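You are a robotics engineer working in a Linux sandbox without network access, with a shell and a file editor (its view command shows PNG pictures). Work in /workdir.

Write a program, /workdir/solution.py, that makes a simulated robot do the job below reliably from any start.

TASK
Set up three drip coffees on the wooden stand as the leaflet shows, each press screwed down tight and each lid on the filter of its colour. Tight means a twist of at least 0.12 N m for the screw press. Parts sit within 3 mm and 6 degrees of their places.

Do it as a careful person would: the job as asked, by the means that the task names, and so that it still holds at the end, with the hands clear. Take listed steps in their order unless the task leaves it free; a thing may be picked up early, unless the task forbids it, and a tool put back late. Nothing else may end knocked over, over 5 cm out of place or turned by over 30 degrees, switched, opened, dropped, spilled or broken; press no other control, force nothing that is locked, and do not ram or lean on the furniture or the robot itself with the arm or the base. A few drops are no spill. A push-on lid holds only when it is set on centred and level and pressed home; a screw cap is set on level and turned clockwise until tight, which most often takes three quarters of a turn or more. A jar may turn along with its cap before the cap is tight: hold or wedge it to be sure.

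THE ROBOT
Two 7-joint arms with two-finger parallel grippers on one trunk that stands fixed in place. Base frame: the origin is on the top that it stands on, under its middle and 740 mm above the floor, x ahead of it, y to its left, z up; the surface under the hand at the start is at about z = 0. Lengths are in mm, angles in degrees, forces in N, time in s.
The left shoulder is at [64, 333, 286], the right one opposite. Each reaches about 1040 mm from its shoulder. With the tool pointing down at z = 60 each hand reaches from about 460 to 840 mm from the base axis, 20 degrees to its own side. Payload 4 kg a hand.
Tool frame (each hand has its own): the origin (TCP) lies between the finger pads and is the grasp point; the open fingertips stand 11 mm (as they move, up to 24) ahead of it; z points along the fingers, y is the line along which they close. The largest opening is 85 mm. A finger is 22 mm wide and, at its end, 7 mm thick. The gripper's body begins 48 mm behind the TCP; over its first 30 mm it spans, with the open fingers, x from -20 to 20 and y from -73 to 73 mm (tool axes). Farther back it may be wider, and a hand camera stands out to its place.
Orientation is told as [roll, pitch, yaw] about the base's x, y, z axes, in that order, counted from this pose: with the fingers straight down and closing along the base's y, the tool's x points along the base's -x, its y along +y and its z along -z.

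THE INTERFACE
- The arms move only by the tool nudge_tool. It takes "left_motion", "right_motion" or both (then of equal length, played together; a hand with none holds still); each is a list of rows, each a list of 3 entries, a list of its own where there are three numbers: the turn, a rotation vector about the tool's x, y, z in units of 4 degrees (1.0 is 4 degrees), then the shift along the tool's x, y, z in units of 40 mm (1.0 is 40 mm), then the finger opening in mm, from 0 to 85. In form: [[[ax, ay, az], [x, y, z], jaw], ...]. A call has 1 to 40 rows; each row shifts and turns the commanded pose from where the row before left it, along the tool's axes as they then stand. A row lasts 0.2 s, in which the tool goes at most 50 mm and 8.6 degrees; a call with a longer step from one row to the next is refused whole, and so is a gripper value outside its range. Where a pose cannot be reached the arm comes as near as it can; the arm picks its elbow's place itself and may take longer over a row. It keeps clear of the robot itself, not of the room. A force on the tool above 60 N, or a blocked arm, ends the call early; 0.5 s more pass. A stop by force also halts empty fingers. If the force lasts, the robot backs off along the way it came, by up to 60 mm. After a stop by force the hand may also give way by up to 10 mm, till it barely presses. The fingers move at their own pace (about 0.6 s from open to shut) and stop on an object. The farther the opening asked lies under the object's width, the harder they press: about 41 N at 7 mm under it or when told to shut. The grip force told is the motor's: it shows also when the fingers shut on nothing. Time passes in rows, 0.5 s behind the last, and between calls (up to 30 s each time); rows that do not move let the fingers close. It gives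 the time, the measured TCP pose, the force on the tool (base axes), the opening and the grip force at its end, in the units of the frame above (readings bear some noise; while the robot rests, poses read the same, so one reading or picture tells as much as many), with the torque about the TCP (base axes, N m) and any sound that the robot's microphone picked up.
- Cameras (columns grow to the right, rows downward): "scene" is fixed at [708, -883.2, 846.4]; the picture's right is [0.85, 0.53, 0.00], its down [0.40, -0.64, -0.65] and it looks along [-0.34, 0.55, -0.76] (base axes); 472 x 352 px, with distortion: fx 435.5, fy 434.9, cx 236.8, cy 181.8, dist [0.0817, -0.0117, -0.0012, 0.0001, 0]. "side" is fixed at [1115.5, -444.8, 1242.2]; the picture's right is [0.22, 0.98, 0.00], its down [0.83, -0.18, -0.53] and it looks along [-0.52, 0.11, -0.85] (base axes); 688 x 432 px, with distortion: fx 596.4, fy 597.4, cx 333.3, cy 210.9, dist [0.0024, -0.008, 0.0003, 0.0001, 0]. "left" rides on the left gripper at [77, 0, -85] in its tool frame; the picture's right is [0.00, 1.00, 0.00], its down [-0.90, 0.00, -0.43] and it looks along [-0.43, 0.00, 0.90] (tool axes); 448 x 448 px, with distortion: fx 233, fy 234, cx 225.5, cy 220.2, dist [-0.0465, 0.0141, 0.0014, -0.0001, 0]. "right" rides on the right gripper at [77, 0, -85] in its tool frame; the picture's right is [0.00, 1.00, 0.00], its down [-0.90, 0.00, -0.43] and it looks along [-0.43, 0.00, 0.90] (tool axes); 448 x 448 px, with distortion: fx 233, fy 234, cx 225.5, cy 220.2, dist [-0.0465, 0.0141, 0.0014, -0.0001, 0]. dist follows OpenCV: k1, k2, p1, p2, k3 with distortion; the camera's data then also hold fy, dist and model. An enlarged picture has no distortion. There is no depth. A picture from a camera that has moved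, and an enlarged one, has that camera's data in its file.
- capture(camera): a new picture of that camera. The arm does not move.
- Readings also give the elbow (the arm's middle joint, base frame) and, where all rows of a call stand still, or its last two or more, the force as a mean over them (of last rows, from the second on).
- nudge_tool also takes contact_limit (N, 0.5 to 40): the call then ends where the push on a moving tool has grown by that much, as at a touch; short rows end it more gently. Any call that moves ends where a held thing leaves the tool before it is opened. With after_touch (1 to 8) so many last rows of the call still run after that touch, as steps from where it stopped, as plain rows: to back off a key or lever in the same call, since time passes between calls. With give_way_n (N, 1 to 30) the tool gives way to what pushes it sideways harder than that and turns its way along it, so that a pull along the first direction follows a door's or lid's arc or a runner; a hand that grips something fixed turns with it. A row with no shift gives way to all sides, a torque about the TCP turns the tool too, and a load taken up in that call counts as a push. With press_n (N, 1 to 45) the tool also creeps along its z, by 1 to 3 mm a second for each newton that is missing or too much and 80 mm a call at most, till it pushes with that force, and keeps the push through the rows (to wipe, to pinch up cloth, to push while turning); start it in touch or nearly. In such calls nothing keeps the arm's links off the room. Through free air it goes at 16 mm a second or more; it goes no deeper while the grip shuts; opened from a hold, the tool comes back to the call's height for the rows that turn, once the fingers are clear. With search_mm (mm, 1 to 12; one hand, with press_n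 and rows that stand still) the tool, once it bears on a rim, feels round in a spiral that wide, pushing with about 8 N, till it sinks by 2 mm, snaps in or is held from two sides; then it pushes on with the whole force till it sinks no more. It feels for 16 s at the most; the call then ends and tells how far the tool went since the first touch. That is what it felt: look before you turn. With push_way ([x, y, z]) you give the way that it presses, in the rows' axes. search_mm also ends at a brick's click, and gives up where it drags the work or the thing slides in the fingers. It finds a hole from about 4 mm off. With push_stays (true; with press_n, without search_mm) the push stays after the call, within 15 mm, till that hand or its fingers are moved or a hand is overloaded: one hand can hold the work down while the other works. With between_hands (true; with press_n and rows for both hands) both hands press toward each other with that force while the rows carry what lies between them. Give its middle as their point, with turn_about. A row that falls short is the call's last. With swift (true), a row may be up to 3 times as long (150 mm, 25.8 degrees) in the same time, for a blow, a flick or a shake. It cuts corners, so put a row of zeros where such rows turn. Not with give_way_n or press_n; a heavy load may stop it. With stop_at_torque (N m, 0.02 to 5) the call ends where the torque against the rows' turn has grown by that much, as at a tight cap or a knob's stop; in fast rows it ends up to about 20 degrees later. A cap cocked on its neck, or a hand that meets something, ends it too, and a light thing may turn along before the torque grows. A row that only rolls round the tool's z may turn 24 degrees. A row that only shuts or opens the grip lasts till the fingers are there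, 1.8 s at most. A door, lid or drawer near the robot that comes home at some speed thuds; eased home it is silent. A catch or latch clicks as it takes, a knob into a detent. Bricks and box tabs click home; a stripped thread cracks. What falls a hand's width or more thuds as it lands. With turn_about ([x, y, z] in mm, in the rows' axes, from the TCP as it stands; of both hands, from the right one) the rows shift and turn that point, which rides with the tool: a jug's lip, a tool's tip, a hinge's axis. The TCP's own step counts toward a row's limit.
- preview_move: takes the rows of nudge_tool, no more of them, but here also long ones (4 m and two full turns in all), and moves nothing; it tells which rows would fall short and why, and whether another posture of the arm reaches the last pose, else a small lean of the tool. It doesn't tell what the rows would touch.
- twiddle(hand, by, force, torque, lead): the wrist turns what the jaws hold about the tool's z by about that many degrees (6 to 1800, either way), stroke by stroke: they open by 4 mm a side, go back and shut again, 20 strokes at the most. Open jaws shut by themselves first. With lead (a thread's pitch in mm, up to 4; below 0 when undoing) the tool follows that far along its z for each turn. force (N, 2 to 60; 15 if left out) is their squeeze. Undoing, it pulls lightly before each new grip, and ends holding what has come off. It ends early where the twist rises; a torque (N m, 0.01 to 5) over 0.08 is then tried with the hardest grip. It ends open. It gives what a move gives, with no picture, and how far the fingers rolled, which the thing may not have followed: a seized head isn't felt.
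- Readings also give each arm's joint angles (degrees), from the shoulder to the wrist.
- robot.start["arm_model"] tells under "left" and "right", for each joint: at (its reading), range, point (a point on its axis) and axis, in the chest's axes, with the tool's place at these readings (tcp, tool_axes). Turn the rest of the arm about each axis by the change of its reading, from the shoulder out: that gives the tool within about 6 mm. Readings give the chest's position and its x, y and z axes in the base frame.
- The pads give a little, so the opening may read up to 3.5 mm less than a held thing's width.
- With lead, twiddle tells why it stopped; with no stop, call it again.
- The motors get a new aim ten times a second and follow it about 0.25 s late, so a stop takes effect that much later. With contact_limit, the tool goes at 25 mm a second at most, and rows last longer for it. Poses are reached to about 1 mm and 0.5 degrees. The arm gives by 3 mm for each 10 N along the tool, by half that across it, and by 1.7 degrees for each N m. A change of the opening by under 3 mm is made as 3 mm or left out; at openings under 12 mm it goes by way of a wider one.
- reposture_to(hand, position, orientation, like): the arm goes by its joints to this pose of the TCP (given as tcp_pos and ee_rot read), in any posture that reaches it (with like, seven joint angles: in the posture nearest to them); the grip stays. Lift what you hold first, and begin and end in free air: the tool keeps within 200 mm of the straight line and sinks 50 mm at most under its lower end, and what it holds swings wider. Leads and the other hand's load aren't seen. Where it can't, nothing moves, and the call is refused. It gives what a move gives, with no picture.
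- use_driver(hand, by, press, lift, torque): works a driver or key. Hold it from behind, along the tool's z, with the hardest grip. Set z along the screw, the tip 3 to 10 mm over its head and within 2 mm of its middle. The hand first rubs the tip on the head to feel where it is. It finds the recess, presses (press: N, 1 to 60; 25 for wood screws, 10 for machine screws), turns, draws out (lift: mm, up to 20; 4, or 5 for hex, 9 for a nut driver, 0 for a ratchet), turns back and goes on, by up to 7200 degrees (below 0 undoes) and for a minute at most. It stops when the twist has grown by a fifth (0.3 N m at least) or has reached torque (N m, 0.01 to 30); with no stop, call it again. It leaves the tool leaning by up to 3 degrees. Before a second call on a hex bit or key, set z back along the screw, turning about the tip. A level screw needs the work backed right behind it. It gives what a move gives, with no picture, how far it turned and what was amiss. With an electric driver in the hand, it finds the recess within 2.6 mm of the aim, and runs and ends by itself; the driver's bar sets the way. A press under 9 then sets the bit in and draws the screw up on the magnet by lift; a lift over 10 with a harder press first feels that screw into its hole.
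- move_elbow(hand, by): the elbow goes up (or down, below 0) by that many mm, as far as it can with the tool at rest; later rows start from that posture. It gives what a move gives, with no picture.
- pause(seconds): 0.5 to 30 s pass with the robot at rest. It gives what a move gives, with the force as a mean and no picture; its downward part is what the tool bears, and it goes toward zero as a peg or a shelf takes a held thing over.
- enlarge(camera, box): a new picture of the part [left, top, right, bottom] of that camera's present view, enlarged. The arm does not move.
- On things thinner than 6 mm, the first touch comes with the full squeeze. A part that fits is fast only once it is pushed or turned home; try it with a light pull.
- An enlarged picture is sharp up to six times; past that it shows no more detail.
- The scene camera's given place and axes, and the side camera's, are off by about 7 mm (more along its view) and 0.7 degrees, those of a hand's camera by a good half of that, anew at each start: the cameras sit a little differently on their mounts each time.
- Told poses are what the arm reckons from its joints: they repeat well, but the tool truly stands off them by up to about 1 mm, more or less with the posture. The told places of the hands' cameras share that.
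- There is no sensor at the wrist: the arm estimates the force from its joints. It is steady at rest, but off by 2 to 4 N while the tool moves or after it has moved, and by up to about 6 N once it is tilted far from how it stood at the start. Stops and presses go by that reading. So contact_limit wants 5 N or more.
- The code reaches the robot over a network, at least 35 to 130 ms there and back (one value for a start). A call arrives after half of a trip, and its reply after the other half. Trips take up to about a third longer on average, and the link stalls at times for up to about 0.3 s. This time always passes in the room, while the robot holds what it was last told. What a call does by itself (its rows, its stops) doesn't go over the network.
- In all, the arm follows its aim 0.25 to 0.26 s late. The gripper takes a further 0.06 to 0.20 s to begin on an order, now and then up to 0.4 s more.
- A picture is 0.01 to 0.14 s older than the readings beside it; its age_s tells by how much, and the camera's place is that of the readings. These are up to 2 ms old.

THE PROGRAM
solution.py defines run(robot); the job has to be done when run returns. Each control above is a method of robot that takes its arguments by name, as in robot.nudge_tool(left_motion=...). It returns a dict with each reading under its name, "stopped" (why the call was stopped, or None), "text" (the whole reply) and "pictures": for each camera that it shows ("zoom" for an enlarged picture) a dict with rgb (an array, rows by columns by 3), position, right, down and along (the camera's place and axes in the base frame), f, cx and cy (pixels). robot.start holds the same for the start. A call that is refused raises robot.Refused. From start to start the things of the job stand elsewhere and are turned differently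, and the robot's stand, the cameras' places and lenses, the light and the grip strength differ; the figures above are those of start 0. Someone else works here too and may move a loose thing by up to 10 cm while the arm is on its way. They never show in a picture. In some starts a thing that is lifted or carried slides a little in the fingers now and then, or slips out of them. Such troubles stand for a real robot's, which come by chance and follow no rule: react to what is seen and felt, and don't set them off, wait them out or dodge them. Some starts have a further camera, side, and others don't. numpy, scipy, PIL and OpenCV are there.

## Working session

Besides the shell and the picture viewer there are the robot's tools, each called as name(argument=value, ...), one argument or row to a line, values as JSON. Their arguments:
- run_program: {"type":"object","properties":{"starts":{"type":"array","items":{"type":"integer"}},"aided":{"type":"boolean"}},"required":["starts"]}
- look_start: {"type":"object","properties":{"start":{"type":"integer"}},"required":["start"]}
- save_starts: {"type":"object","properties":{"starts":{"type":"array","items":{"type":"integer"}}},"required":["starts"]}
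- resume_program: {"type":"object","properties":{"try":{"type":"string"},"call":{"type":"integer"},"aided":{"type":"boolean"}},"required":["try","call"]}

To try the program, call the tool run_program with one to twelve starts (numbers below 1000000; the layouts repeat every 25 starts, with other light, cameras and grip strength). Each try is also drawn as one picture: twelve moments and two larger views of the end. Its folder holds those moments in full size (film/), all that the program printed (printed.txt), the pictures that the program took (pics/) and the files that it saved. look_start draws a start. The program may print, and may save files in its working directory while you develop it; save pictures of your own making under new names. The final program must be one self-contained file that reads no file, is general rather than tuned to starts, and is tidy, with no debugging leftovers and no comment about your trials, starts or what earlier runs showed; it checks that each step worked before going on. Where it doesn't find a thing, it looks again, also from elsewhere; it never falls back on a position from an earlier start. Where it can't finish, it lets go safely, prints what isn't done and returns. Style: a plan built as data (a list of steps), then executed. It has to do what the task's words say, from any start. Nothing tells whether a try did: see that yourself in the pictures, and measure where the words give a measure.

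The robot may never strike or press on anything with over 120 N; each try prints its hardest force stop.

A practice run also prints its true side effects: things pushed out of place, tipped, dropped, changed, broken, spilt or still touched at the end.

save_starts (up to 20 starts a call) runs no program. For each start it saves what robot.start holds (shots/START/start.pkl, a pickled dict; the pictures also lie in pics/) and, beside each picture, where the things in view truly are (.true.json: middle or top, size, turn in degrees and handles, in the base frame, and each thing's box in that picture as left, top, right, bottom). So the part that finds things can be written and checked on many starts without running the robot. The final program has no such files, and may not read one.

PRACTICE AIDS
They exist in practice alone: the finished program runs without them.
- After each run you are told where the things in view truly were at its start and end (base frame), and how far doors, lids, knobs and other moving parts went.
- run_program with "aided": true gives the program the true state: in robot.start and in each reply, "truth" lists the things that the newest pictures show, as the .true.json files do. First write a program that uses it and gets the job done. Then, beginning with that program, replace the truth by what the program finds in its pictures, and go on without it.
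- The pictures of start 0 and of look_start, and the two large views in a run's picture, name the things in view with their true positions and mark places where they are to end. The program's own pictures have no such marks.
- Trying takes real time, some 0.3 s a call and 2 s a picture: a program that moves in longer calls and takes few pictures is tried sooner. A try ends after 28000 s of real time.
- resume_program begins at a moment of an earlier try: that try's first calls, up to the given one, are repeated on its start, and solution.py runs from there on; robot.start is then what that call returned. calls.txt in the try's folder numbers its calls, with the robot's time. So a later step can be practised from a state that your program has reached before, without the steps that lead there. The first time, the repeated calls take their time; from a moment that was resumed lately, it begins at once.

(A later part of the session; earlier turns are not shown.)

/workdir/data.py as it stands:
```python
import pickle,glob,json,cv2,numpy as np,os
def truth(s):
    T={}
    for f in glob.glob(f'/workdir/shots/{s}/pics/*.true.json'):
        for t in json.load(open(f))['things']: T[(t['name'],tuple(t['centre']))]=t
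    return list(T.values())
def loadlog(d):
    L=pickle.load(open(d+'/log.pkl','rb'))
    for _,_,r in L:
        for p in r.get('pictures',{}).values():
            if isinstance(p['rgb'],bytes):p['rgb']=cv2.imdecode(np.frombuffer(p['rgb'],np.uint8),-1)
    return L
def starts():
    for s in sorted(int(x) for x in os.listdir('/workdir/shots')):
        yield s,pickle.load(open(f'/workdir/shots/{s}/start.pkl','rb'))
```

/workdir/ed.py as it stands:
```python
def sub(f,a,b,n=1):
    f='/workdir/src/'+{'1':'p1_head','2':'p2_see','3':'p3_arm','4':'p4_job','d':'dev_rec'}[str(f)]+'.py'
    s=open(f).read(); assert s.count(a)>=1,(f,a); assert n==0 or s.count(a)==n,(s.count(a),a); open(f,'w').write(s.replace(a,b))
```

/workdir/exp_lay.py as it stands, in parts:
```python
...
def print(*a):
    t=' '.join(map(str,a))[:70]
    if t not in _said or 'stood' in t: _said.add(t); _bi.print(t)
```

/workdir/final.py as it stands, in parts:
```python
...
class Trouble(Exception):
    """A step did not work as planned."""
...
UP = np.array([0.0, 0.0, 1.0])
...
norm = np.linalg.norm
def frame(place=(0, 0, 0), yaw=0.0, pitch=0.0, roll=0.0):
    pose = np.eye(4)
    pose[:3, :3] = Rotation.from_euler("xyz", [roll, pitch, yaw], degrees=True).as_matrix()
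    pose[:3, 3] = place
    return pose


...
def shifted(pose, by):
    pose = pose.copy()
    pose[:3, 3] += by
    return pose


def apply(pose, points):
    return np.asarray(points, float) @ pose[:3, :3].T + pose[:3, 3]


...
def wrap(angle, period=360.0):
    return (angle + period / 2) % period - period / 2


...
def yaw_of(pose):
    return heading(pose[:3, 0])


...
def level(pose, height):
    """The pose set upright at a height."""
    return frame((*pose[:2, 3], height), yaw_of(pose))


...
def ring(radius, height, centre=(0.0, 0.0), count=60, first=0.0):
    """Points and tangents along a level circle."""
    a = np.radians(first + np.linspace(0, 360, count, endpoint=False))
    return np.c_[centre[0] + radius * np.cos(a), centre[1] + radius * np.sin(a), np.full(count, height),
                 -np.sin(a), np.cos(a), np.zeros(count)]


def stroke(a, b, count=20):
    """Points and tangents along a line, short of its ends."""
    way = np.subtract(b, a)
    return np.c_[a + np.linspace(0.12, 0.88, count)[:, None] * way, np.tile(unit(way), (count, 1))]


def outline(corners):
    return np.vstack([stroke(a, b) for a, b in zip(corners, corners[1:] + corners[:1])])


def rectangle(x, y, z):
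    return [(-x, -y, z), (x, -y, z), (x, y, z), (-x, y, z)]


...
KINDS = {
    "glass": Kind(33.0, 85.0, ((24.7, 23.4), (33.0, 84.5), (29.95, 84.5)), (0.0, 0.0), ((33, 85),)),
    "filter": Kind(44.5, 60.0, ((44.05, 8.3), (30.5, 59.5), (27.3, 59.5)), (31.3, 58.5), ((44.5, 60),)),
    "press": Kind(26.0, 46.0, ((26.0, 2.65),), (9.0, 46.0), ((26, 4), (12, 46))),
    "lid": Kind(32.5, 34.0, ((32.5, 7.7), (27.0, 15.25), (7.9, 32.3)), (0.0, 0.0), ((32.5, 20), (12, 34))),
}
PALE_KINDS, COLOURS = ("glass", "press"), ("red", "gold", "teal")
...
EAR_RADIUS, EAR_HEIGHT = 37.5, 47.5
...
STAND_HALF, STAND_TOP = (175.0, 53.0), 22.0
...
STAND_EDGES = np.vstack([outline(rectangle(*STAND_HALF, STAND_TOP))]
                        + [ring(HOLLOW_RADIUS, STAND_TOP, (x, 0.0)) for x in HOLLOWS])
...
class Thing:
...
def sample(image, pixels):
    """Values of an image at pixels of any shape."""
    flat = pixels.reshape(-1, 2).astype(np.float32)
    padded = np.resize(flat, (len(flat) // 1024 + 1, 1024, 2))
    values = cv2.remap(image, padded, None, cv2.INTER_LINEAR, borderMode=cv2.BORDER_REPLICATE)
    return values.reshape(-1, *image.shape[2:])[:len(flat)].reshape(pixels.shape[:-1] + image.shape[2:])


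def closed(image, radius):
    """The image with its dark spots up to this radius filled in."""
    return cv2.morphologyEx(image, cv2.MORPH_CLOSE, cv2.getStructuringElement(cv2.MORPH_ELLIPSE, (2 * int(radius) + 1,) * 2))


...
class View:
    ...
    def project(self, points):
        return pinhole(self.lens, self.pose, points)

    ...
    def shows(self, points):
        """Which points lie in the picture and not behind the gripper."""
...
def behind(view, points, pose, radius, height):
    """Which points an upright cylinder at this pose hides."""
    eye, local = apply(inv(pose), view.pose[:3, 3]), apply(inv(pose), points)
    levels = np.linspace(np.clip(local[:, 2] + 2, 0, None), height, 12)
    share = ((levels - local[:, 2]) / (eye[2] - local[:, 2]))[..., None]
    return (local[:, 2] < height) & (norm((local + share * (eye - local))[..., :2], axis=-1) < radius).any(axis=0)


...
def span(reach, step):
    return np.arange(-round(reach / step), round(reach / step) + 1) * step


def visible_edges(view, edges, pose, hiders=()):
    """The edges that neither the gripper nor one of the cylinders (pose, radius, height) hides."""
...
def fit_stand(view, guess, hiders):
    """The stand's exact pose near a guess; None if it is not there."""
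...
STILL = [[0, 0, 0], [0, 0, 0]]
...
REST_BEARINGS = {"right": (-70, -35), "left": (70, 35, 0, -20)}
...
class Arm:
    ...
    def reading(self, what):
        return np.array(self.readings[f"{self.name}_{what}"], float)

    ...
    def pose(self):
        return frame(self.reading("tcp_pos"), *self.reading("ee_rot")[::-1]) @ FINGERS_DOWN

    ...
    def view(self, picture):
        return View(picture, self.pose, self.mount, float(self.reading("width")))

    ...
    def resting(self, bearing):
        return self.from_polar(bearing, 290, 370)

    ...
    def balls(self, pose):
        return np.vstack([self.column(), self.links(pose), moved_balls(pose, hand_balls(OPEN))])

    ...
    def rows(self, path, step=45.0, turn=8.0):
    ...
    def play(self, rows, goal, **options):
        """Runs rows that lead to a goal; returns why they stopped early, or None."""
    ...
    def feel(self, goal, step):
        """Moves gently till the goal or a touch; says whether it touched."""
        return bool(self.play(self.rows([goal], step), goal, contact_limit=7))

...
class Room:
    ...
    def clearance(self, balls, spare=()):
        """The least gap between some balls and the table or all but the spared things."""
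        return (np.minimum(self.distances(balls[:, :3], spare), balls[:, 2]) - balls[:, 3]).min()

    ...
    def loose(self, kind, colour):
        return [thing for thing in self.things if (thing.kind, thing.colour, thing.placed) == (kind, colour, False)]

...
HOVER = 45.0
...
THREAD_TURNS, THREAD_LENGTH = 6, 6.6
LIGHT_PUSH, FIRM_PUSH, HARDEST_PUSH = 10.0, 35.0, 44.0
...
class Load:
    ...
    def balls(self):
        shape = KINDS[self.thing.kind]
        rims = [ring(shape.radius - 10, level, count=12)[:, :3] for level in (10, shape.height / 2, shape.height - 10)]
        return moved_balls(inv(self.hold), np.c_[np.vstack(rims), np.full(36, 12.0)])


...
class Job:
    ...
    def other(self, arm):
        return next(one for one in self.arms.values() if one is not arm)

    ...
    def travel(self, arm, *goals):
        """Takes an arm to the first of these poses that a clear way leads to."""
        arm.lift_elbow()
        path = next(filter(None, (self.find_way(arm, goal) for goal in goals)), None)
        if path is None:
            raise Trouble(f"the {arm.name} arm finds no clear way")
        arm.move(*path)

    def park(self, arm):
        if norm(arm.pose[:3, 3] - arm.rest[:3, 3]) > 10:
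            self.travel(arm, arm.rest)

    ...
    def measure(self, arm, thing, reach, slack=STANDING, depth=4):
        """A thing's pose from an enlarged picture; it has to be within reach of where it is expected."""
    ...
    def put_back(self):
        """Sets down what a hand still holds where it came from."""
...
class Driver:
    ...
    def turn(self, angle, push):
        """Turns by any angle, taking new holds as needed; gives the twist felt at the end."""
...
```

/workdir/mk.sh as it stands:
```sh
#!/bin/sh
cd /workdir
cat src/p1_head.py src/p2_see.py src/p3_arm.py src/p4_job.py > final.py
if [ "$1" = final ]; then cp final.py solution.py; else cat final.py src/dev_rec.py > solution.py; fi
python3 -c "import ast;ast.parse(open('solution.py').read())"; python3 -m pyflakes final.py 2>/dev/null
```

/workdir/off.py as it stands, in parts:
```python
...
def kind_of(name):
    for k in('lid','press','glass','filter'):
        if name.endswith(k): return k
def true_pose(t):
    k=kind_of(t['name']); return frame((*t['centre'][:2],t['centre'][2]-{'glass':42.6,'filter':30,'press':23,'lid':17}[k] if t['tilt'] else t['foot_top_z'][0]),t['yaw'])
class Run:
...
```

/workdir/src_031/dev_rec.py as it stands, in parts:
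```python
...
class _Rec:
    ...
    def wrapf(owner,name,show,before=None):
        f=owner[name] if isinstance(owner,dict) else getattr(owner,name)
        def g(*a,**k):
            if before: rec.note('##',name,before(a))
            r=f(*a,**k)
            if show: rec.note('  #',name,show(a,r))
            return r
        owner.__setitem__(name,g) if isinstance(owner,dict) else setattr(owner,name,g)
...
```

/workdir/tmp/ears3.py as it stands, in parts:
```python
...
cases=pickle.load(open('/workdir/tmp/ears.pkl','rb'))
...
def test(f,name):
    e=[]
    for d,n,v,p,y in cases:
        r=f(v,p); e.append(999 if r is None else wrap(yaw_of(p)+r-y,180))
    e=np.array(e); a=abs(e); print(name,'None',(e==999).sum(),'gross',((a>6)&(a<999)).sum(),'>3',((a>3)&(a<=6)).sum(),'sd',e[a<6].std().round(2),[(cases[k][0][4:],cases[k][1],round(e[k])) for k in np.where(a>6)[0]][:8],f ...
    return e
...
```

View /workdir/tmp/o.png

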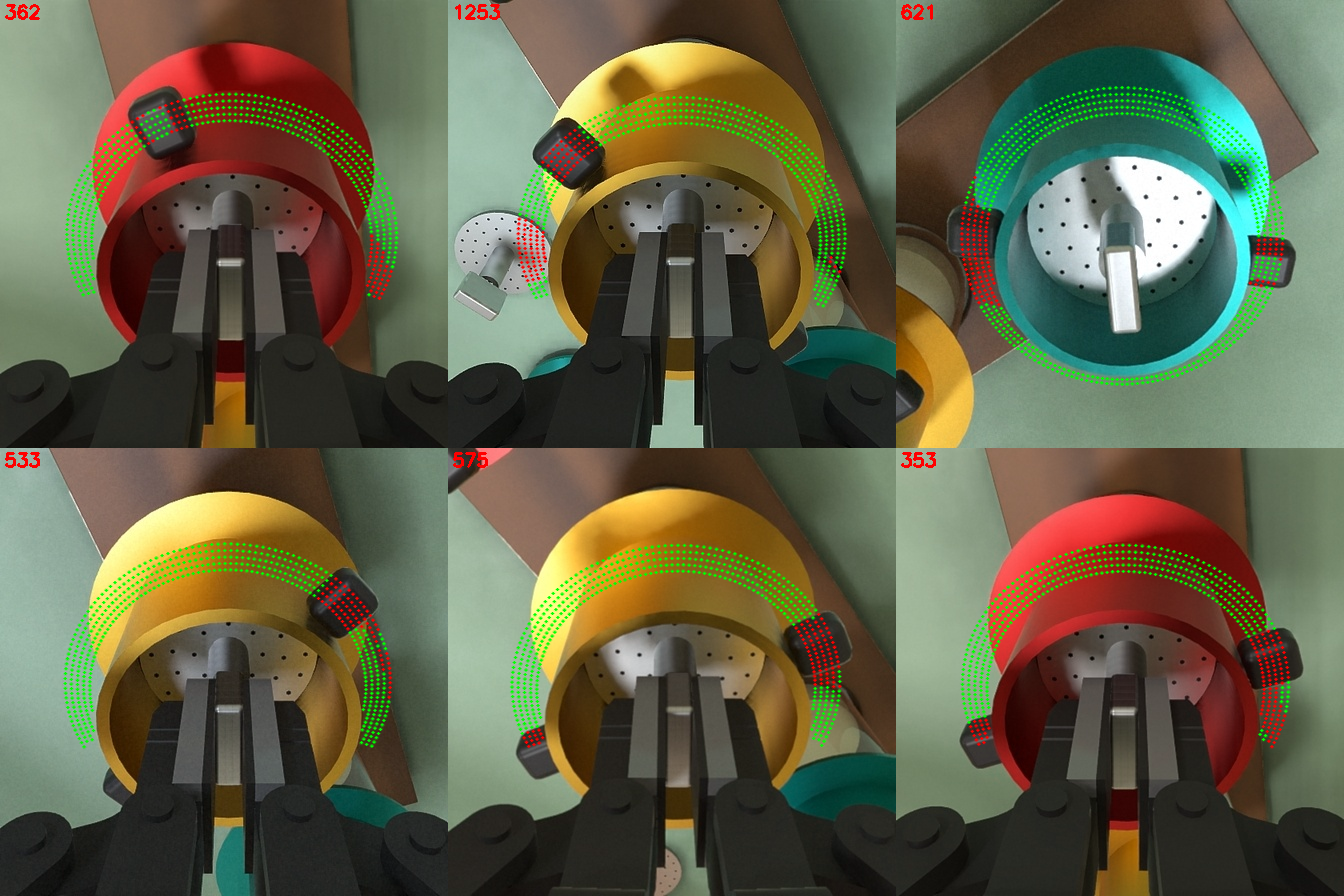

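```bash
cd /workdir && cat > tmp/ears5.py <<'E'
import sys; sys.path.insert(0,'/workdir/tmp')
from ears3 import *
import ears3
from scipy.ndimage import binary_fill_holes
ears3.cases[:]=[c for c in cases if c[1]>110]
def mk(prep,W=18):
  def f(view, pose):
    scale=view.scale(pose[:3,3]+EAR_HEIGHT*UP)
    black = prep(view.masks["black"],scale)
    points = apply(pose, np.vstack([ring(radius, EAR_HEIGHT, count=360)[:, :3] for radius in EAR_RADIUS + span(3, 1.5)]))
    shown = (view.shows(points) & ~behind(view, points, pose, *KINDS["filter"].core)).reshape(-1, 360)
    dark, shown = (shown * sample(black, view.project(points)).reshape(-1, 360)).mean(axis=0), shown.mean(axis=0)
    off = abs(wrap(np.arange(360) - np.arange(360)[:, None]))
    peak = (((off < 9) - 0.5 * ((off > 14) & (off < 24))) @ dark).reshape(2, 180).sum(axis=0).argmax()
    ears = off[[peak, peak + 180]] < W
    weights = dark * ears[ears @ shown > (ears @ shown).max() - 1].sum(axis=0)
    if weights.sum() < 7:
        return None
    return wrap(peak + weights @ wrap(np.arange(360) - peak, 180) / weights.sum(), 180)
  return f
opened=lambda m,r:1-closed(1-m,r)
test(mk(lambda m,s:closed(opened(m,.5*s),4*s)),'open .5 close 4')
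test(mk(lambda m,s:closed(opened(m,.5*s),4*s),14),'open .5 close 4 W14')
test(mk(lambda m,s:opened(binary_fill_holes(closed(m,.5*s)).astype(np.float32),2*s)),'fill, open 2')
test(mk(lambda m,s:opened(binary_fill_holes(closed(m,.5*s)).astype(np.float32),2*s),14),'fill, open 2 W14')
E
python3 tmp/ears5.py
```

```text
open .5 close 4 None 1 gross 0 >3 4 sd 0.68 [('start53', 546, 999)]
open .5 close 4 W14 None 1 gross 0 >3 1 sd 0.6 [('start53', 546, 999)]
fill, open 2 None 1 gross 0 >3 1 sd 0.61 [('start53', 546, 999)]
fill, open 2 W14 None 1 gross 0 >3 1 sd 0.58 [('start53', 546, 999)]
```

```bash
cd /workdir && python3 - <<'E'
from ed import sub
# ears
sub(2,'''    black = closed(view.masks["black"], 4 * view.scale(pose[:3, 3]))        # their tops may glint
''','''    scale = view.scale(pose[:3, 3] + EAR_HEIGHT * UP)
    black = closed(1 - closed(1 - view.masks["black"], 0.5 * scale), 4 * scale)     # without specks and glints
''')
sub(2,"ears = off[[peak, peak + 180]] < 18","ears = off[[peak, peak + 180]] < 14")
# stand edges
sub(2,'''def outline(corners):
    return np.vstack([stroke(a, b) for a, b in zip(corners, corners[1:] + corners[:1])])''','''def outline(corners, count=20):
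    return np.vstack([stroke(a, b, count) for a, b in zip(corners, corners[1:] + corners[:1])])''')
sub(2,"outline(rectangle(*STAND_HALF, STAND_TOP))]","outline(rectangle(*STAND_HALF, STAND_TOP), 50)]")
# rests
sub(3,'REST_BEARINGS = {"right": (-70, -35), "left": (70, 35, 0, -20)}','REST_BEARINGS = {"right": (-35, -52, -70), "left": (-20, 0, 18, 35, 52, 70)}')
sub(3,'''        self.rest = self.resting(REST_BEARINGS[name][-1])
''','''        self.rests = [self.resting(REST_BEARINGS[name][0])]     # the farthest out of the way first
        self.idle_twists = []                                   # what it reads with nothing to turn
''')
sub(4,"other.balls(other.rest if beside","other.balls(other.rests[0] if beside")
sub(4,'''        if norm(arm.pose[:3, 3] - arm.rest[:3, 3]) > 10:
            self.travel(arm, arm.rest)''','''        if norm(arm.pose[:3, 3] - arm.rests[0][:3, 3]) > 10:
            self.travel(arm, *arm.rests)''')
sub(4,'''            poses = map(arm.resting, REST_BEARINGS[arm.name])
            arm.rest = next((pose for pose in poses if self.room.clearance(arm.balls(pose)[8:]) > 30), arm.rest)
''','''            first, *farther = map(arm.resting, REST_BEARINGS[arm.name])
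            clear = itertools.takewhile(lambda pose: self.room.clearance(arm.balls(pose)[8:]) > 25, farther)
            arm.rests = [first, *clear][::-1]
''')
# twist baseline
sub(4,"self.push, self.gripped, self.idle = 0.0, False, []","self.push, self.gripped = 0.0, False")
sub(4,'''        if arm.play(rows + arm.rows([above]), above) or arm.feel(grasp, 5):
            raise Trouble("the fingers met something on their way to the tab")
        self.gripped = True''','''        if arm.play(rows + arm.rows([above]), above) or arm.feel(grasp, 5):
            raise Trouble("the fingers met something on their way to the tab")
        arm.idle_twists.append(arm.twist)
        self.gripped = True''')
sub(4,'''        arm.play([slack, STILL + [arm.jaw]] + arm.rows([above]), above)
''','''        arm.play([slack, STILL + [arm.jaw]] + arm.rows([above]), above)
        arm.idle_twists.append(arm.twist)
''')
sub(4,'''        return arm.reading("wrist_torque")[2]
''','''        return arm.twist
''')
sub(3,'''    # what it sees
''','''    @property
    def twist(self):
        return self.reading("wrist_torque")[2]

    # what it sees
''')
sub(4,'''        self.turn(10, LIGHT_PUSH)
        self.idle += [self.turn(90, LIGHT_PUSH) for _ in range(int(4 * THREAD_TURNS * left / THREAD_LENGTH))]
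''','''        self.turn(10 + 90 * max(int(4 * THREAD_TURNS * left / THREAD_LENGTH), 0), LIGHT_PUSH)
''')
sub(4,'''        idle = np.mean(self.idle + [0.0] * 5)
''','')
sub(4,"for _ in range(16)]) - idle","for _ in range(16)]) - np.mean(self.arm.idle_twists[-30:])")
sub('d',"wrapf(Driver,'tighten',None,lambda a:np.mean(a[0].idle+[0]).round(3))","wrapf(Driver,'tighten',None,lambda a:np.mean(a[0].arm.idle_twists[-30:]).round(3))")
# wider looks at placed things
sub(4,"below.pose = level(self.measure(arm, below, 5)[1], below.pose[2, 3])","below.pose = level(self.measure(arm, below, 10)[1], below.pose[2, 3])")
sub(4,"view, pose = self.measure(arm, cup, 5)","view, pose = self.measure(arm, cup, 10)")
# gentler set-down
sub(4,"arm.feel(shifted(seat @ load.hold, -2 * UP), 2)","arm.feel(shifted(seat @ load.hold, -0.8 * UP), 2)")
# wrong load
sub(4,'''        arm = next((arm for arm in self.arms.values() if arm.load), None)
        if arm is None:
            things = self.room.loose(kind, "" if kind in PALE_KINDS else self.colours[slot])
''','''        colour = "" if kind in PALE_KINDS else self.colours[slot]
        arm = next((arm for arm in self.arms.values() if arm.load), None)
        if arm is None or (arm.load.thing.kind, arm.load.thing.colour) != (kind, colour):
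            self.put_back()
            things = self.room.loose(kind, colour)
''')
sub(4,"                self.travel(arm, shifted(arm.load.grasp, HOVER * UP))\n","                self.park(self.other(arm))\n                self.travel(arm, shifted(arm.load.grasp, HOVER * UP))\n")
E
./mk.sh; grep -n "\.rest\b" final.py tmp/mock.py tmp/mc.py | head
```

```text
(no output)
```

```bash
cd /workdir && python3 - <<'E'
from ed import sub
sub(4,"part = min(angle, room + 2)","part = min(angle, room + 2, 90)")
E
./mk.sh; cat > tmp/stand.py <<'E'
import sys; sys.path.insert(0,'/workdir')
from off import *
import final as F
for d in sys.argv[1:]:
  R=Run(d); n=None; out=[]
  for l in open(R.d+'/lines.txt'):
    m=re.match(r'(\d+) capture',l)
    if m: n=int(m[1])
    if 'fit_stand' in l:
        v=R.view(n); T=[t for t in v.truth if t['name'].endswith('stand')][0]; P=frame((*T['centre'][:2],0),T['yaw'])
        hid=[Thing(kind_of(t['name']),'',shifted(true_pose(t),[3,2,0])).body for t in v.truth if kind_of(t['name']) and t['tilt']<20]
        g=P@frame((4,-3,0),2); p=fit_stand(v,g,hid)
        out.append(f"{n}:"+(f"None({len(visible_edges(v,STAND_EDGES,g,hid))})" if p is None else f"{(p[:2,3]-P[:2,3]).round(1)} {wrap(yaw_of(p)-yaw_of(P),180):.1f}"))
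  print(d,*out[:8])
E
python3 tmp/stand.py $(ls runs | grep "^031_")
```

```text
031_start100 70:[0.8 1.6] -0.0
031_start102 78:[1.3 2. ] 0.1
031_start103 70:[0.4 1.7] -0.1
031_start104 66:[1.7 2.1] -0.2
031_start105 61:[0.5 0.6] 0.0
031_start106 72:[1.2 1.8] -0.4
031_start107 70:[0.6 1.1] 0.4
031_start108 69:[0.2 1.5] -0.0
031_start109 82:[0.7 1.6] 0.0 1693:[ 1.4 -1. ] 0.2 1696:[0.5 0.6] 0.3 1699:[0.6 0.6] 0.4 2278:[ 2.  -0.2] 0.5 2281:[ 9.8 -7.7] 0.5 2284:[2.2 0.8] 0.7 2296:[ 2.3 -0.5] 0.4
031_start111 73:[1.1 1.4] -0.3
031_start51 89:[0.9 0.8] -0.6
031_start62 73:[1.8 1.2] 0.2
```

```bash
cd /workdir; rm -rf src_032; cp -r src src_032; python3 tmp/mock.py 2>&1 | tail -3
```

```text
    g=list(job.side_grasps(arm,thing)); L=list(job.landings(arm,thing))
                                               ~~~~~~~~~~~~^^^^^^^^^^^
TypeError: Job.landings() takes 2 positional arguments but 3 were given
```

run_program(
  starts=[102,109,125,126,127,128,129,130,131,132,135,137],
  aided=true,
)

```text
start 102: the program ran to its end; ended at 1480 s after 919 calls; force stops 0; side effects: none; picture: runs/032_start102/film.png
truly, at the start (base frame, mm): coffee stand middle [360.0, -206.0, 11.0], turned -45.0 degrees; milk glass middle [439.0, -130.0, 43.0], turned -134.0 degrees; red drip filter middle [150.0, 98.0, 30.0], turned 29.0 degrees; red filter lid middle [800.0, -186.0, 17.0], turned 61.0 degrees; milk glass middle [483.0, -29.0, 43.0], turned 123.0 degrees; gold drip filter middle [359.0, 56.0, 30.0], turned -19.0 degrees; gold filter lid middle [578.0, -478.0, 17.0], turned -93.0 degrees; milk glass middle [300.0, -389.0, 43.0], turned -118.0 degrees; teal drip filter middle [151.0, -203.0, 30.0], turned 128.0 degrees; teal filter lid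 middle [552.0, -350.0, 17.0], turned 128.0 degrees; screw press middle [409.0, -414.0, 23.0], turned 31.0 degrees; screw press middle [647.0, -305.0, 23.0], turned -13.0 degrees; screw press middle [742.0, -426.0, 23.0], turned 116.0 degrees; leaflet middle [615.0, 86.0, 133.0], turned -45.0 degrees
truly, at the end (base frame, mm): coffee stand middle [360.0, -205.0, 11.0], turned -45.0 degrees; milk glass middle [361.0, -206.0, 53.0], turned -178.0 degrees; red drip filter middle [281.0, -123.0, 119.0], turned -45.0 degrees; red filter lid middle [282.0, -122.0, 160.0], turned 146.0 degrees; milk glass middle [281.0, -122.0, 53.0], turned 96.0 degrees; gold drip filter middle [361.0, -206.0, 119.0], turned 136.0 degrees; gold filter lid middle [361.0, -207.0, 160.0], turned -64.0 degrees; milk glass middle [442.0, -287.0, 53.0], turned -145.0 degrees; teal drip filter middle [441.0, -287.0, 119.0], turned 135.0 degrees; teal filter lid middle [442.0, -287.0, 160.0], turned 128.0 degrees; screw press middle [361.0, -206.0, 133.0], turned -179.0 degrees; screw press middle [281.0, -123.0, 133.0], turned -19.0 degrees; screw press middle [441.0, -287.0, 133.0], turned -165.0 degrees
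set lid 1 in place: the right arm was stopped: stopped in row 10 (right hand): the held thing left the tool; the commanded pose is now the measured one
set lid 1 in place: the right arm was stopped: stopped in row 4 (right hand): the held thing left the tool; the commanded pose is now the measured one
set lid 1 in place: the red lid is not where it was
All three coffees are set up.

start 109: the program ran to its end; ended at 1481 s after 883 calls; force stops 0; side effects: none; picture: runs/032_start109/film.png
truly, at the start (base frame, mm): coffee stand middle [297.0, -211.0, 11.0], turned -44.0 degrees; milk glass middle [506.0, -121.0, 43.0], turned -121.0 degrees; red drip filter middle [149.0, 47.0, 30.0], turned -47.0 degrees; red filter lid middle [579.0, -524.0, 17.0], turned 10.0 degrees; milk glass middle [415.0, -46.0, 43.0], turned -47.0 degrees; gold drip filter middle [330.0, 44.0, 30.0], turned 36.0 degrees; gold filter lid middle [319.0, -543.0, 17.0], turned -37.0 degrees; milk glass middle [546.0, -352.0, 43.0], turned 91.0 degrees; teal drip filter middle [19.0, -152.0, 30.0], turned -60.0 degrees; teal filter lid middle [289.0, -414.0, 17.0], turned -53.0 degrees; screw press middle [228.0, -328.0, 23.0], turned -24.0 degrees; screw press middle [648.0, -282.0, 23.0], turned 45.0 degrees; screw press middle [461.0, -210.0, 23.0], turned -4.0 degrees; leaflet middle [573.0, 65.0, 133.0], turned -45.0 degrees
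truly, at the end (base frame, mm): coffee stand middle [298.0, -211.0, 11.0], turned -44.0 degrees; milk glass middle [296.0, -211.0, 53.0], turned -163.0 degrees; red drip filter middle [215.0, -130.0, 119.0], turned -44.0 degrees; red filter lid middle [216.0, -130.0, 160.0], turned 70.0 degrees; milk glass middle [215.0, -130.0, 53.0], turned -133.0 degrees; gold drip filter middle [296.0, -211.0, 119.0], turned -43.0 degrees; gold filter lid middle [296.0, -212.0, 160.0], turned 38.0 degrees; milk glass middle [380.0, -291.0, 53.0], turned 74.0 degrees; teal drip filter middle [380.0, -290.0, 119.0], turned 136.0 degrees; teal filter lid middle [380.0, -290.0, 160.0], turned -38.0 degrees; screw press middle [380.0, -290.0, 133.0], turned -60.0 degrees; screw press middle [215.0, -130.0, 133.0], turned 106.0 degrees; screw press middle [296.0, -211.0, 133.0], turned 1.0 degrees; leaflet middle [573.0, 65.0, 133.0], turned -45.0 degrees
set glass 1 in place: the glass is not where it was
set glass 1 in place: the left arm was stopped: stopped in row 4 (left hand): the held thing left the tool; the commanded pose is now the measured one
set glass 1 in place: the left arm was stopped: stopped in row 4 (left hand): the held thing left the tool; the commanded pose is now the measured one
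All three coffees are set up.

start 125: the program ran to its end; ended at 1436 s after 868 calls; force stops 0; side effects: none; picture: runs/032_start125/film.png
truly, at the start (base frame, mm): coffee stand middle [367.0, -190.0, 11.0], turned -49.0 degrees; milk glass middle [414.0, 41.0, 43.0], turned -92.0 degrees; red drip filter middle [160.0, 6.0, 30.0], turned -85.0 degrees; red filter lid middle [699.0, -354.0, 17.0], turned 32.0 degrees; milk glass middle [451.0, -110.0, 43.0], turned -48.0 degrees; gold drip filter middle [321.0, 179.0, 30.0], turned 82.0 degrees; gold filter lid middle [515.0, -536.0, 17.0], turned 150.0 degrees; milk glass middle [567.0, -211.0, 43.0], turned 19.0 degrees; teal drip filter middle [105.0, -140.0, 30.0], turned -44.0 degrees; teal filter lid middle [320.0, -446.0, 17.0], turned -150.0 degrees; screw press middle [537.0, -440.0, 23.0], turned 42.0 degrees; screw press middle [669.0, -253.0, 23.0], turned 152.0 degrees; screw press middle [217.0, -393.0, 23.0], turned 49.0 degrees; leaflet middle [661.0, 46.0, 133.0], turned -46.0 degrees
truly, at the end (base frame, mm): coffee stand middle [368.0, -190.0, 11.0], turned -49.0 degrees; milk glass middle [443.0, -277.0, 53.0], turned -145.0 degrees; red drip filter middle [293.0, -102.0, 119.0], turned -49.0 degrees; red filter lid middle [293.0, -101.0, 160.0], turned 77.0 degrees; milk glass middle [293.0, -101.0, 53.0], turned -82.0 degrees; gold drip filter middle [369.0, -188.0, 119.0], turned -49.0 degrees; gold filter lid middle [369.0, -188.0, 160.0], turned -156.0 degrees; milk glass middle [369.0, -188.0, 53.0], turned -6.0 degrees; teal drip filter middle [442.0, -277.0, 119.0], turned -49.0 degrees; teal filter lid middle [442.0, -277.0, 160.0], turned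 -107.0 degrees; screw press middle [293.0, -102.0, 133.0], turned 104.0 degrees; screw press middle [369.0, -188.0, 133.0], turned 161.0 degrees; screw press middle [442.0, -277.0, 133.0], turned 161.0 degrees
set filter 2 in place: the right arm was stopped: stopped in row 26 (right hand): the held thing left the tool; the commanded pose is now the measured one
set press 3 in place: the left arm was stopped: stopped in row 4 (left hand): the held thing left the tool; the commanded pose is now the measured one
All three coffees are set up.

start 126: the program ran to its end; ended at 1306 s after 801 calls; force stops 0; side effects: none; picture: runs/032_start126/film.png
truly, at the start (base frame, mm): coffee stand middle [339.0, -184.0, 11.0], turned -46.0 degrees; milk glass middle [346.0, -4.0, 43.0], turned 64.0 degrees; red drip filter middle [200.0, 47.0, 30.0], turned 115.0 degrees; red filter lid middle [737.0, -272.0, 17.0], turned 58.0 degrees; milk glass middle [430.0, -109.0, 43.0], turned -96.0 degrees; gold drip filter middle [173.0, 199.0, 30.0], turned -45.0 degrees; gold filter lid middle [704.0, -452.0, 17.0], turned 154.0 degrees; milk glass middle [413.0, 73.0, 43.0], turned 139.0 degrees; teal drip filter middle [130.0, -178.0, 30.0], turned -118.0 degrees; teal filter lid middle [469.0, -472.0, 17.0], turned -106.0 degrees; screw press middle [527.0, -187.0, 23.0], turned -49.0 degrees; screw press middle [393.0, -381.0, 23.0], turned 142.0 degrees; screw press middle [541.0, -77.0, 23.0], turned 62.0 degrees; leaflet middle [589.0, 130.0, 133.0], turned -47.0 degrees
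truly, at the end (base frame, mm): coffee stand middle [339.0, -184.0, 11.0], turned -47.0 degrees; milk glass middle [419.0, -267.0, 53.0], turned 19.0 degrees; red drip filter middle [260.0, -101.0, 119.0], turned 133.0 degrees; red filter lid middle [260.0, -101.0, 160.0], turned 102.0 degrees; milk glass middle [260.0, -100.0, 53.0], turned -136.0 degrees; gold drip filter middle [340.0, -183.0, 119.0], turned -45.0 degrees; gold filter lid middle [339.0, -183.0, 160.0], turned -161.0 degrees; milk glass middle [340.0, -183.0, 53.0], turned 88.0 degrees; teal drip filter middle [419.0, -267.0, 119.0], turned -46.0 degrees; teal filter lid middle [419.0, -267.0, 160.0], turned -81.0 degrees; screw press middle [340.0, -183.0, 133.0], turned 13.0 degrees; screw press middle [419.0, -267.0, 133.0], turned -169.0 degrees; screw press middle [260.0, -101.0, 133.0], turned 106.0 degrees
All three coffees are set up.

start 127: the program ran to its end; ended at 1263 s after 798 calls; force stops 0; side effects: none; picture: runs/032_start127/film.png
truly, at the start (base frame, mm): coffee stand middle [360.0, -206.0, 11.0], turned -45.0 degrees; milk glass middle [439.0, -130.0, 43.0], turned -134.0 degrees; red drip filter middle [150.0, 98.0, 30.0], turned 29.0 degrees; red filter lid middle [800.0, -186.0, 17.0], turned 61.0 degrees; milk glass middle [483.0, -29.0, 43.0], turned 123.0 degrees; gold drip filter middle [359.0, 57.0, 30.0], turned -19.0 degrees; gold filter lid middle [578.0, -478.0, 17.0], turned -93.0 degrees; milk glass middle [300.0, -389.0, 43.0], turned -118.0 degrees; teal drip filter middle [151.0, -203.0, 30.0], turned 128.0 degrees; teal filter lid middle [552.0, -350.0, 17.0], turned 128.0 degrees; screw press middle [409.0, -414.0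, 23.0], turned 31.0 degrees; screw press middle [647.0, -305.0, 23.0], turned -13.0 degrees; screw press middle [742.0, -426.0, 23.0], turned 116.0 degrees; leaflet middle [615.0, 87.0, 133.0], turned -45.0 degrees
truly, at the end (base frame, mm): coffee stand middle [360.0, -206.0, 11.0], turned -45.0 degrees; milk glass middle [361.0, -206.0, 53.0], turned -166.0 degrees; red drip filter middle [279.0, -125.0, 119.0], turned 135.0 degrees; red filter lid middle [278.0, -125.0, 160.0], turned 156.0 degrees; milk glass middle [279.0, -125.0, 53.0], turned 105.0 degrees; gold drip filter middle [361.0, -207.0, 119.0], turned -45.0 degrees; gold filter lid middle [362.0, -207.0, 160.0], turned -63.0 degrees; milk glass middle [443.0, -287.0, 53.0], turned -133.0 degrees; teal drip filter middle [443.0, -287.0, 119.0], turned 136.0 degrees; teal filter lid middle [443.0, -288.0, 160.0], turned 117.0 degrees; screw press middle [361.0, -207.0, 133.0], turned -1.0 degrees; screw press middle [279.0, -125.0, 133.0], turned 165.0 degrees; screw press middle [443.0, -287.0, 133.0], turned -164.0 degrees
All three coffees are set up.

start 128: the program ran to its end; ended at 1418 s after 863 calls; force stops 0; side effects: none; picture: runs/032_start128/film.png
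truly, at the start (base frame, mm): coffee stand middle [289.0, -135.0, 11.0], turned -45.0 degrees; milk glass middle [424.0, 83.0, 43.0], turned 44.0 degrees; red drip filter middle [113.0, 47.0, 30.0], turned -34.0 degrees; red filter lid middle [640.0, -192.0, 17.0], turned -139.0 degrees; milk glass middle [330.0, 149.0, 43.0], turned -146.0 degrees; gold drip filter middle [200.0, 239.0, 30.0], turned -64.0 degrees; gold filter lid middle [438.0, -104.0, 17.0], turned -40.0 degrees; milk glass middle [515.0, -12.0, 43.0], turned 59.0 degrees; teal drip filter middle [359.0, -26.0, 30.0], turned -138.0 degrees; teal filter lid middle [220.0, -274.0, 17.0], turned -124.0 degrees; screw press middle [453.0, -466.0, 23.0], turned 81.0 degrees; screw press middle [449.0, -323.0, 23.0], turned 75.0 degrees; screw press middle [558.0, -87.0, 23.0], turned -41.0 degrees; leaflet middle [555.0, 172.0, 133.0], turned -46.0 degrees
truly, at the end (base frame, mm): coffee stand middle [331.0, -102.0, 11.0], turned -43.0 degrees; milk glass middle [331.0, -100.0, 53.0], turned -1.0 degrees; red drip filter middle [246.0, -21.0, 119.0], turned 136.0 degrees; red filter lid middle [247.0, -21.0, 160.0], turned -91.0 degrees; milk glass middle [414.0, -180.0, 53.0], turned 150.0 degrees; gold drip filter middle [332.0, -100.0, 119.0], turned -43.0 degrees; gold filter lid middle [332.0, -100.0, 160.0], turned -32.0 degrees; milk glass middle [246.0, -22.0, 53.0], turned 62.0 degrees; teal drip filter middle [413.0, -180.0, 119.0], turned -45.0 degrees; teal filter lid middle [413.0, -180.0, 160.0], turned -112.0 degrees; screw press middle [332.0, -100.0, 133.0], turned -149.0 degrees; screw press middle [413.0, -180.0, 133.0], turned -43.0 degrees; screw press middle [246.0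, -21.0, 133.0], turned 168.0 degrees; leaflet middle [555.0, 172.0, 133.0], turned -46.0 degrees
set filter 2 in place: the gold filter does not show in the fingers
set filter 2 in place: the glass is not where it was
set filter 2 in place: the glass is not where it was
set filter 3 in place: the teal filter is not where it was
set filter 3 in place: the teal filter needs another grasp
set filter 3 in place: the teal filter needs another grasp
All three coffees are set up.

start 129: the program ran to its end; ended at 1269 s after 785 calls; force stops 0; side effects: none; picture: runs/032_start129/film.png
truly, at the start (base frame, mm): coffee stand middle [289.0, -206.0, 11.0], turned -45.0 degrees; milk glass middle [45.0, -159.0, 43.0], turned 86.0 degrees; red drip filter middle [126.0, -5.0, 30.0], turned 46.0 degrees; red filter lid middle [593.0, -199.0, 17.0], turned -91.0 degrees; milk glass middle [494.0, -342.0, 43.0], turned -12.0 degrees; gold drip filter middle [395.0, -80.0, 30.0], turned -66.0 degrees; gold filter lid middle [491.0, -481.0, 17.0], turned -126.0 degrees; milk glass middle [243.0, -347.0, 43.0], turned 41.0 degrees; teal drip filter middle [300.0, 93.0, 30.0], turned -61.0 degrees; teal filter lid middle [562.0, -406.0, 17.0], turned -45.0 degrees; screw press middle [468.0, -621.0, 23.0], turned -127.0 degrees; screw press middle [290.0, -461.0, 23.0], turned -50.0 degrees; screw press middle [669.0, -421.0, 23.0], turned 171.0 degrees; leaflet middle [636.0, 0.0, 133.0], turned -45.0 degrees
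truly, at the end (base frame, mm): coffee stand middle [290.0, -205.0, 11.0], turned -45.0 degrees; milk glass middle [210.0, -124.0, 53.0], turned 128.0 degrees; red drip filter middle [211.0, -124.0, 119.0], turned 135.0 degrees; red filter lid middle [211.0, -124.0, 160.0], turned -46.0 degrees; milk glass middle [292.0, -204.0, 53.0], turned -24.0 degrees; gold drip filter middle [292.0, -204.0, 119.0], turned -45.0 degrees; gold filter lid middle [293.0, -204.0, 160.0], turned -81.0 degrees; milk glass middle [372.0, -287.0, 53.0], turned 30.0 degrees; teal drip filter middle [372.0, -288.0, 119.0], turned -45.0 degrees; teal filter lid middle [372.0, -288.0, 160.0], turned -16.0 degrees; screw press middle [292.0, -204.0, 133.0], turned -120.0 degrees; screw press middle [211.0, -124.0, 133.0], turned -45.0 degrees
All three coffees are set up.

start 130: the program ran to its end; ended at 1384 s after 813 calls; force stops 0; side effects: none; picture: runs/032_start130/film.png
truly, at the start (base frame, mm): coffee stand middle [428.0, -214.0, 11.0], turned 53.0 degrees; milk glass middle [262.0, 21.0, 43.0], turned 165.0 degrees; red drip filter middle [125.0, -7.0, 30.0], turned -79.0 degrees; red filter lid middle [639.0, -222.0, 17.0], turned 111.0 degrees; milk glass middle [376.0, 16.0, 43.0], turned 27.0 degrees; gold drip filter middle [80.0, 181.0, 30.0], turned -125.0 degrees; gold filter lid middle [722.0, -92.0, 17.0], turned 48.0 degrees; milk glass middle [627.0, 145.0, 43.0], turned 87.0 degrees; teal drip filter middle [169.0, -181.0, 30.0], turned 25.0 degrees; teal filter lid middle [621.0, 20.0, 17.0], turned -63.0 degrees; screw press middle [781.0, 21.0, 23.0], turned -12.0 degrees; screw press middle [487.0, 82.0, 23.0], turned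 135.0 degrees; screw press middle [749.0, 197.0, 23.0], turned 22.0 degrees; leaflet middle [395.0, 311.0, 133.0], turned 0.0 degrees
truly, at the end (base frame, mm): coffee stand middle [429.0, -214.0, 11.0], turned 53.0 degrees; milk glass middle [429.0, -214.0, 53.0], turned 99.0 degrees; red drip filter middle [359.0, -306.0, 119.0], turned 52.0 degrees; red filter lid middle [359.0, -306.0, 160.0], turned 96.0 degrees; milk glass middle [360.0, -306.0, 53.0], turned -39.0 degrees; gold drip filter middle [429.0, -215.0, 119.0], turned -128.0 degrees; gold filter lid middle [429.0, -215.0, 160.0], turned 48.0 degrees; milk glass middle [497.0, -124.0, 53.0], turned 22.0 degrees; teal drip filter middle [497.0, -124.0, 119.0], turned 54.0 degrees; teal filter lid middle [497.0, -124.0, 160.0], turned -64.0 degrees; screw press middle [497.0, -124.0, 133.0], turned 98.0 degrees; screw press middle [359.0, -306.0, 133.0], turned -98.0 degrees; screw press middle [429.0, -215.0, 133.0], turned 7.0 degrees; leaflet middle [395.0, 311.0, 133.0], turned 0.0 degrees
calibrate the right camera: the left arm was stopped: stopped in row 28 (left hand): the arm was blocked (upper arm on something outside); the commanded pose is now the measured one
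set filter 1 in place: the left arm was stopped: stopped in row 25 (left hand): the arm was blocked (upper arm on something outside); the commanded pose is now the measured one
set filter 2 in place: the right arm was stopped: stopped in row 11 (right hand): the held thing left the tool; the commanded pose is now the measured one
All three coffees are set up.

start 131: the program ran to its end; ended at 1290 s after 796 calls; force stops 0; side effects: none; picture: runs/032_start131/film.png
truly, at the start (base frame, mm): coffee stand middle [372.0, -203.0, 11.0], turned -47.0 degrees; milk glass middle [210.0, -217.0, 43.0], turned -174.0 degrees; red drip filter middle [130.0, -82.0, 30.0], turned 126.0 degrees; red filter lid middle [582.0, -217.0, 17.0], turned 43.0 degrees; milk glass middle [735.0, -299.0, 43.0], turned -95.0 degrees; gold drip filter middle [226.0, 105.0, 30.0], turned 23.0 degrees; gold filter lid middle [507.0, -464.0, 17.0], turned -163.0 degrees; milk glass middle [493.0, -14.0, 43.0], turned 45.0 degrees; teal drip filter middle [302.0, -308.0, 30.0], turned 49.0 degrees; teal filter lid middle [642.0, -519.0, 17.0], turned -98.0 degrees; screw press middle [379.0, -420.0, 23.0], turned 63.0 degrees; screw press middle [572.0, -376.0, 23.0], turned 137.0 degrees; screw press middle [431.0, -91.0, 23.0], turned -156.0 degrees; leaflet middle [631.0, 71.0, 133.0], turned -46.0 degrees
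truly, at the end (base frame, mm): coffee stand middle [372.0, -202.0, 11.0], turned -47.0 degrees; milk glass middle [372.0, -203.0, 53.0], turned 179.0 degrees; red drip filter middle [293.0, -117.0, 119.0], turned 133.0 degrees; red filter lid middle [293.0, -117.0, 160.0], turned 73.0 degrees; milk glass middle [448.0, -287.0, 53.0], turned -110.0 degrees; gold drip filter middle [372.0, -203.0, 119.0], turned -47.0 degrees; gold filter lid middle [373.0, -202.0, 160.0], turned -133.0 degrees; milk glass middle [293.0, -117.0, 53.0], turned 6.0 degrees; teal drip filter middle [448.0, -287.0, 119.0], turned 132.0 degrees; teal filter lid middle [448.0, -286.0, 160.0], turned -83.0 degrees; screw press middle [448.0, -287.0, 133.0], turned -78.0 degrees; screw press middle [293.0, -117.0, 133.0], turned -148.0 degrees; screw press middle [372.0, -203.0, 133.0], turned 178.0 degrees
set glass 1 in place: the glass is not where it was
All three coffees are set up.

start 132: the program ran to its end; ended at 1504 s after 892 calls; force stops 0; side effects: none; picture: runs/032_start132/film.png
truly, at the start (base frame, mm): coffee stand middle [358.0, -193.0, 11.0], turned -48.0 degrees; milk glass middle [328.0, 28.0, 43.0], turned 6.0 degrees; red drip filter middle [110.0, 119.0, 30.0], turned 119.0 degrees; red filter lid middle [587.0, -246.0, 17.0], turned -148.0 degrees; milk glass middle [398.0, -57.0, 43.0], turned 165.0 degrees; gold drip filter middle [275.0, 217.0, 30.0], turned 47.0 degrees; gold filter lid middle [212.0, -407.0, 17.0], turned 180.0 degrees; milk glass middle [499.0, -160.0, 43.0], turned -23.0 degrees; teal drip filter middle [142.0, -180.0, 30.0], turned 27.0 degrees; teal filter lid middle [746.0, -285.0, 17.0], turned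 50.0 degrees; screw press middle [651.0, -470.0, 23.0], turned -3.0 degrees; screw press middle [553.0, -437.0, 23.0], turned 112.0 degrees; screw press middle [680.0, -345.0, 23.0], turned 121.0 degrees; leaflet middle [621.0, 85.0, 133.0], turned -42.0 degrees
truly, at the end (base frame, mm): coffee stand middle [358.0, -192.0, 11.0], turned -48.0 degrees; milk glass middle [436.0, -277.0, 53.0], turned -10.0 degrees; red drip filter middle [282.0, -106.0, 119.0], turned 132.0 degrees; red filter lid middle [282.0, -106.0, 160.0], turned -118.0 degrees; milk glass middle [282.0, -106.0, 53.0], turned 133.0 degrees; gold drip filter middle [359.0, -192.0, 119.0], turned -47.0 degrees; gold filter lid middle [360.0, -192.0, 160.0], turned -165.0 degrees; milk glass middle [359.0, -192.0, 53.0], turned -36.0 degrees; teal drip filter middle [435.0, -277.0, 119.0], turned 133.0 degrees; teal filter lid middle [435.0, -277.0, 160.0], turned 65.0 degrees; screw press middle [359.0, -192.0, 133.0], turned -2.0 degrees; screw press middle [282.0, -106.0, 133.0], turned -77.0 degrees; screw press middle [435.0, -277.0, 133.0], turned -136.0 degrees
set glass 2 in place: the right arm was stopped: stopped in row 13 (right hand): the held thing left the tool; the commanded pose is now the measured one
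set glass 3 in place: the right arm was stopped: stopped in row 4 (right hand): the held thing left the tool; the commanded pose is now the measured one
All three coffees are set up.

start 135: the program ran to its end; ended at 239 s after 149 calls; force stops 0; side effects: none; picture: runs/032_start135/film.png
truly, at the start (base frame, mm): coffee stand middle [363.0, -179.0, 11.0], turned -44.0 degrees; milk glass middle [408.0, -37.0, 43.0], turned -142.0 degrees; red drip filter middle [192.0, 16.0, 30.0], turned 94.0 degrees; red filter lid middle [693.0, -475.0, 17.0], turned -48.0 degrees; milk glass middle [350.0, -368.0, 43.0], turned 44.0 degrees; gold drip filter middle [309.0, 183.0, 30.0], turned -40.0 degrees; gold filter lid middle [489.0, -407.0, 17.0], turned -100.0 degrees; milk glass middle [520.0, -129.0, 43.0], turned -38.0 degrees; teal drip filter middle [90.0, -108.0, 30.0], turned 148.0 degrees; teal filter lid middle [552.0, -538.0, 17.0], turned -22.0 degrees; screw press middle [592.0, -199.0, 23.0], turned -13.0 degrees; screw press middle [751.0, -250.0, 23.0], turned 44.0 degrees; screw press middle [645.0, -301.0, 23.0], turned 49.0 degrees; leaflet middle [661.0, 60.0, 133.0], turned -45.0 degrees
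truly, at the end (base frame, mm): coffee stand middle [363.0, -179.0, 11.0], turned -44.0 degrees; milk glass middle [408.0, -37.0, 43.0], turned -142.0 degrees; red drip filter middle [192.0, 16.0, 30.0], turned 94.0 degrees; red filter lid middle [693.0, -475.0, 17.0], turned -48.0 degrees; milk glass middle [350.0, -368.0, 43.0], turned 44.0 degrees; gold drip filter middle [309.0, 183.0, 30.0], turned -40.0 degrees; gold filter lid middle [489.0, -407.0, 17.0], turned -100.0 degrees; milk glass middle [520.0, -129.0, 43.0], turned -38.0 degrees; teal drip filter middle [90.0, -108.0, 30.0], turned 148.0 degrees; teal filter lid middle [552.0, -538.0, 17.0], turned -22.0 degrees; screw press middle [592.0, -199.0, 23.0], turned -13.0 degrees; screw press middle [751.0, -250.0, 23.0], turned 44.0 degrees; screw press middle [645.0, -301.0, 23.0], turned 49.0 degrees
calibrate the right camera: the teal filter is not where it was
calibrate the right camera: the teal filter is not where it was
calibrate the right camera: the teal filter is not where it was
calibrate the right camera: the teal filter is not where it was
calibrate the right camera: the teal filter is not where it was
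calibrate the right camera: the teal filter is not where it was
calibrate the right camera: the teal filter is not where it was
calibrate the right camera: the teal filter is not where it was
calibrate the right camera: the teal filter is not where it was
calibrate the right camera: the teal filter is not where it was
Not done: calibrate the right camera; find the stand's front; set glass 1 in place; set glass 2 in place; set glass 3 in place; set filter 1 in place; set filter 2 in place; set filter 3 in place; set press 1 in place; screw press 1 tight; set press 2 in place; screw press 2 tight; set press 3 in place; screw press 3 tight; set lid 1 in place; set lid 2 in place; set lid 3 in place

start 137: the program ran to its end; ended at 2007 s after 1224 calls; force stops 0; side effects: none; picture: runs/032_start137/film.png
truly, at the start (base frame, mm): coffee stand middle [376.0, -210.0, 11.0], turned -49.0 degrees; milk glass middle [393.0, 55.0, 43.0], turned -103.0 degrees; red drip filter middle [218.0, 26.0, 30.0], turned -104.0 degrees; red filter lid middle [649.0, -324.0, 17.0], turned -40.0 degrees; milk glass middle [293.0, -324.0, 43.0], turned 52.0 degrees; gold drip filter middle [288.0, 198.0, 30.0], turned -69.0 degrees; gold filter lid middle [488.0, -491.0, 17.0], turned 162.0 degrees; milk glass middle [539.0, -191.0, 43.0], turned -58.0 degrees; teal drip filter middle [135.0, -176.0, 30.0], turned -111.0 degrees; teal filter lid middle [609.0, -431.0, 17.0], turned -51.0 degrees; screw press middle [371.0, -400.0, 23.0], turned 93.0 degrees; screw press middle [783.0, -360.0, 23.0], turned 172.0 degrees; screw press middle [519.0, -80.0, 23.0], turned -179.0 degrees; leaflet middle [653.0, 53.0, 133.0], turned -40.0 degrees
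truly, at the end (base frame, mm): coffee stand middle [376.0, -210.0, 11.0], turned -49.0 degrees; milk glass middle [300.0, -124.0, 53.0], turned -139.0 degrees; red drip filter middle [301.0, -124.0, 119.0], turned 131.0 degrees; red filter lid middle [301.0, -124.0, 160.0], turned 6.0 degrees; milk glass middle [452.0, -296.0, 53.0], turned 48.0 degrees; gold drip filter middle [376.0, -212.0, 119.0], turned 131.0 degrees; gold filter lid middle [377.0, -212.0, 160.0], turned -171.0 degrees; milk glass middle [376.0, -212.0, 53.0], turned -79.0 degrees; teal drip filter middle [452.0, -297.0, 119.0], turned -48.0 degrees; teal filter lid middle [452.0, -297.0, 160.0], turned -36.0 degrees; screw press middle [452.0, -297.0, 133.0], turned 162.0 degrees; screw press middle [376.0, -212.0, 133.0], turned -154.0 degrees; screw press middle [301.0, -124.0, 133.0], turned 111.0 degrees
set glass 3 in place: the glass is not where it was
set glass 3 in place: the right arm was stopped: stopped in row 7 (right hand): the held thing left the tool; the commanded pose is now the measured one
set press 2 in place: the right arm was stopped: stopped in row 21 (right hand): the held thing left the tool; the commanded pose is now the measured one
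set press 3 in place: the press had to be laid down elsewhere first
set press 3 in place: no loose press is to be seen
set press 3 in place: the right arm was stopped: stopped in row 9 (right hand): the held thing left the tool; the commanded pose is now the measured one
All three coffees are set up.
```

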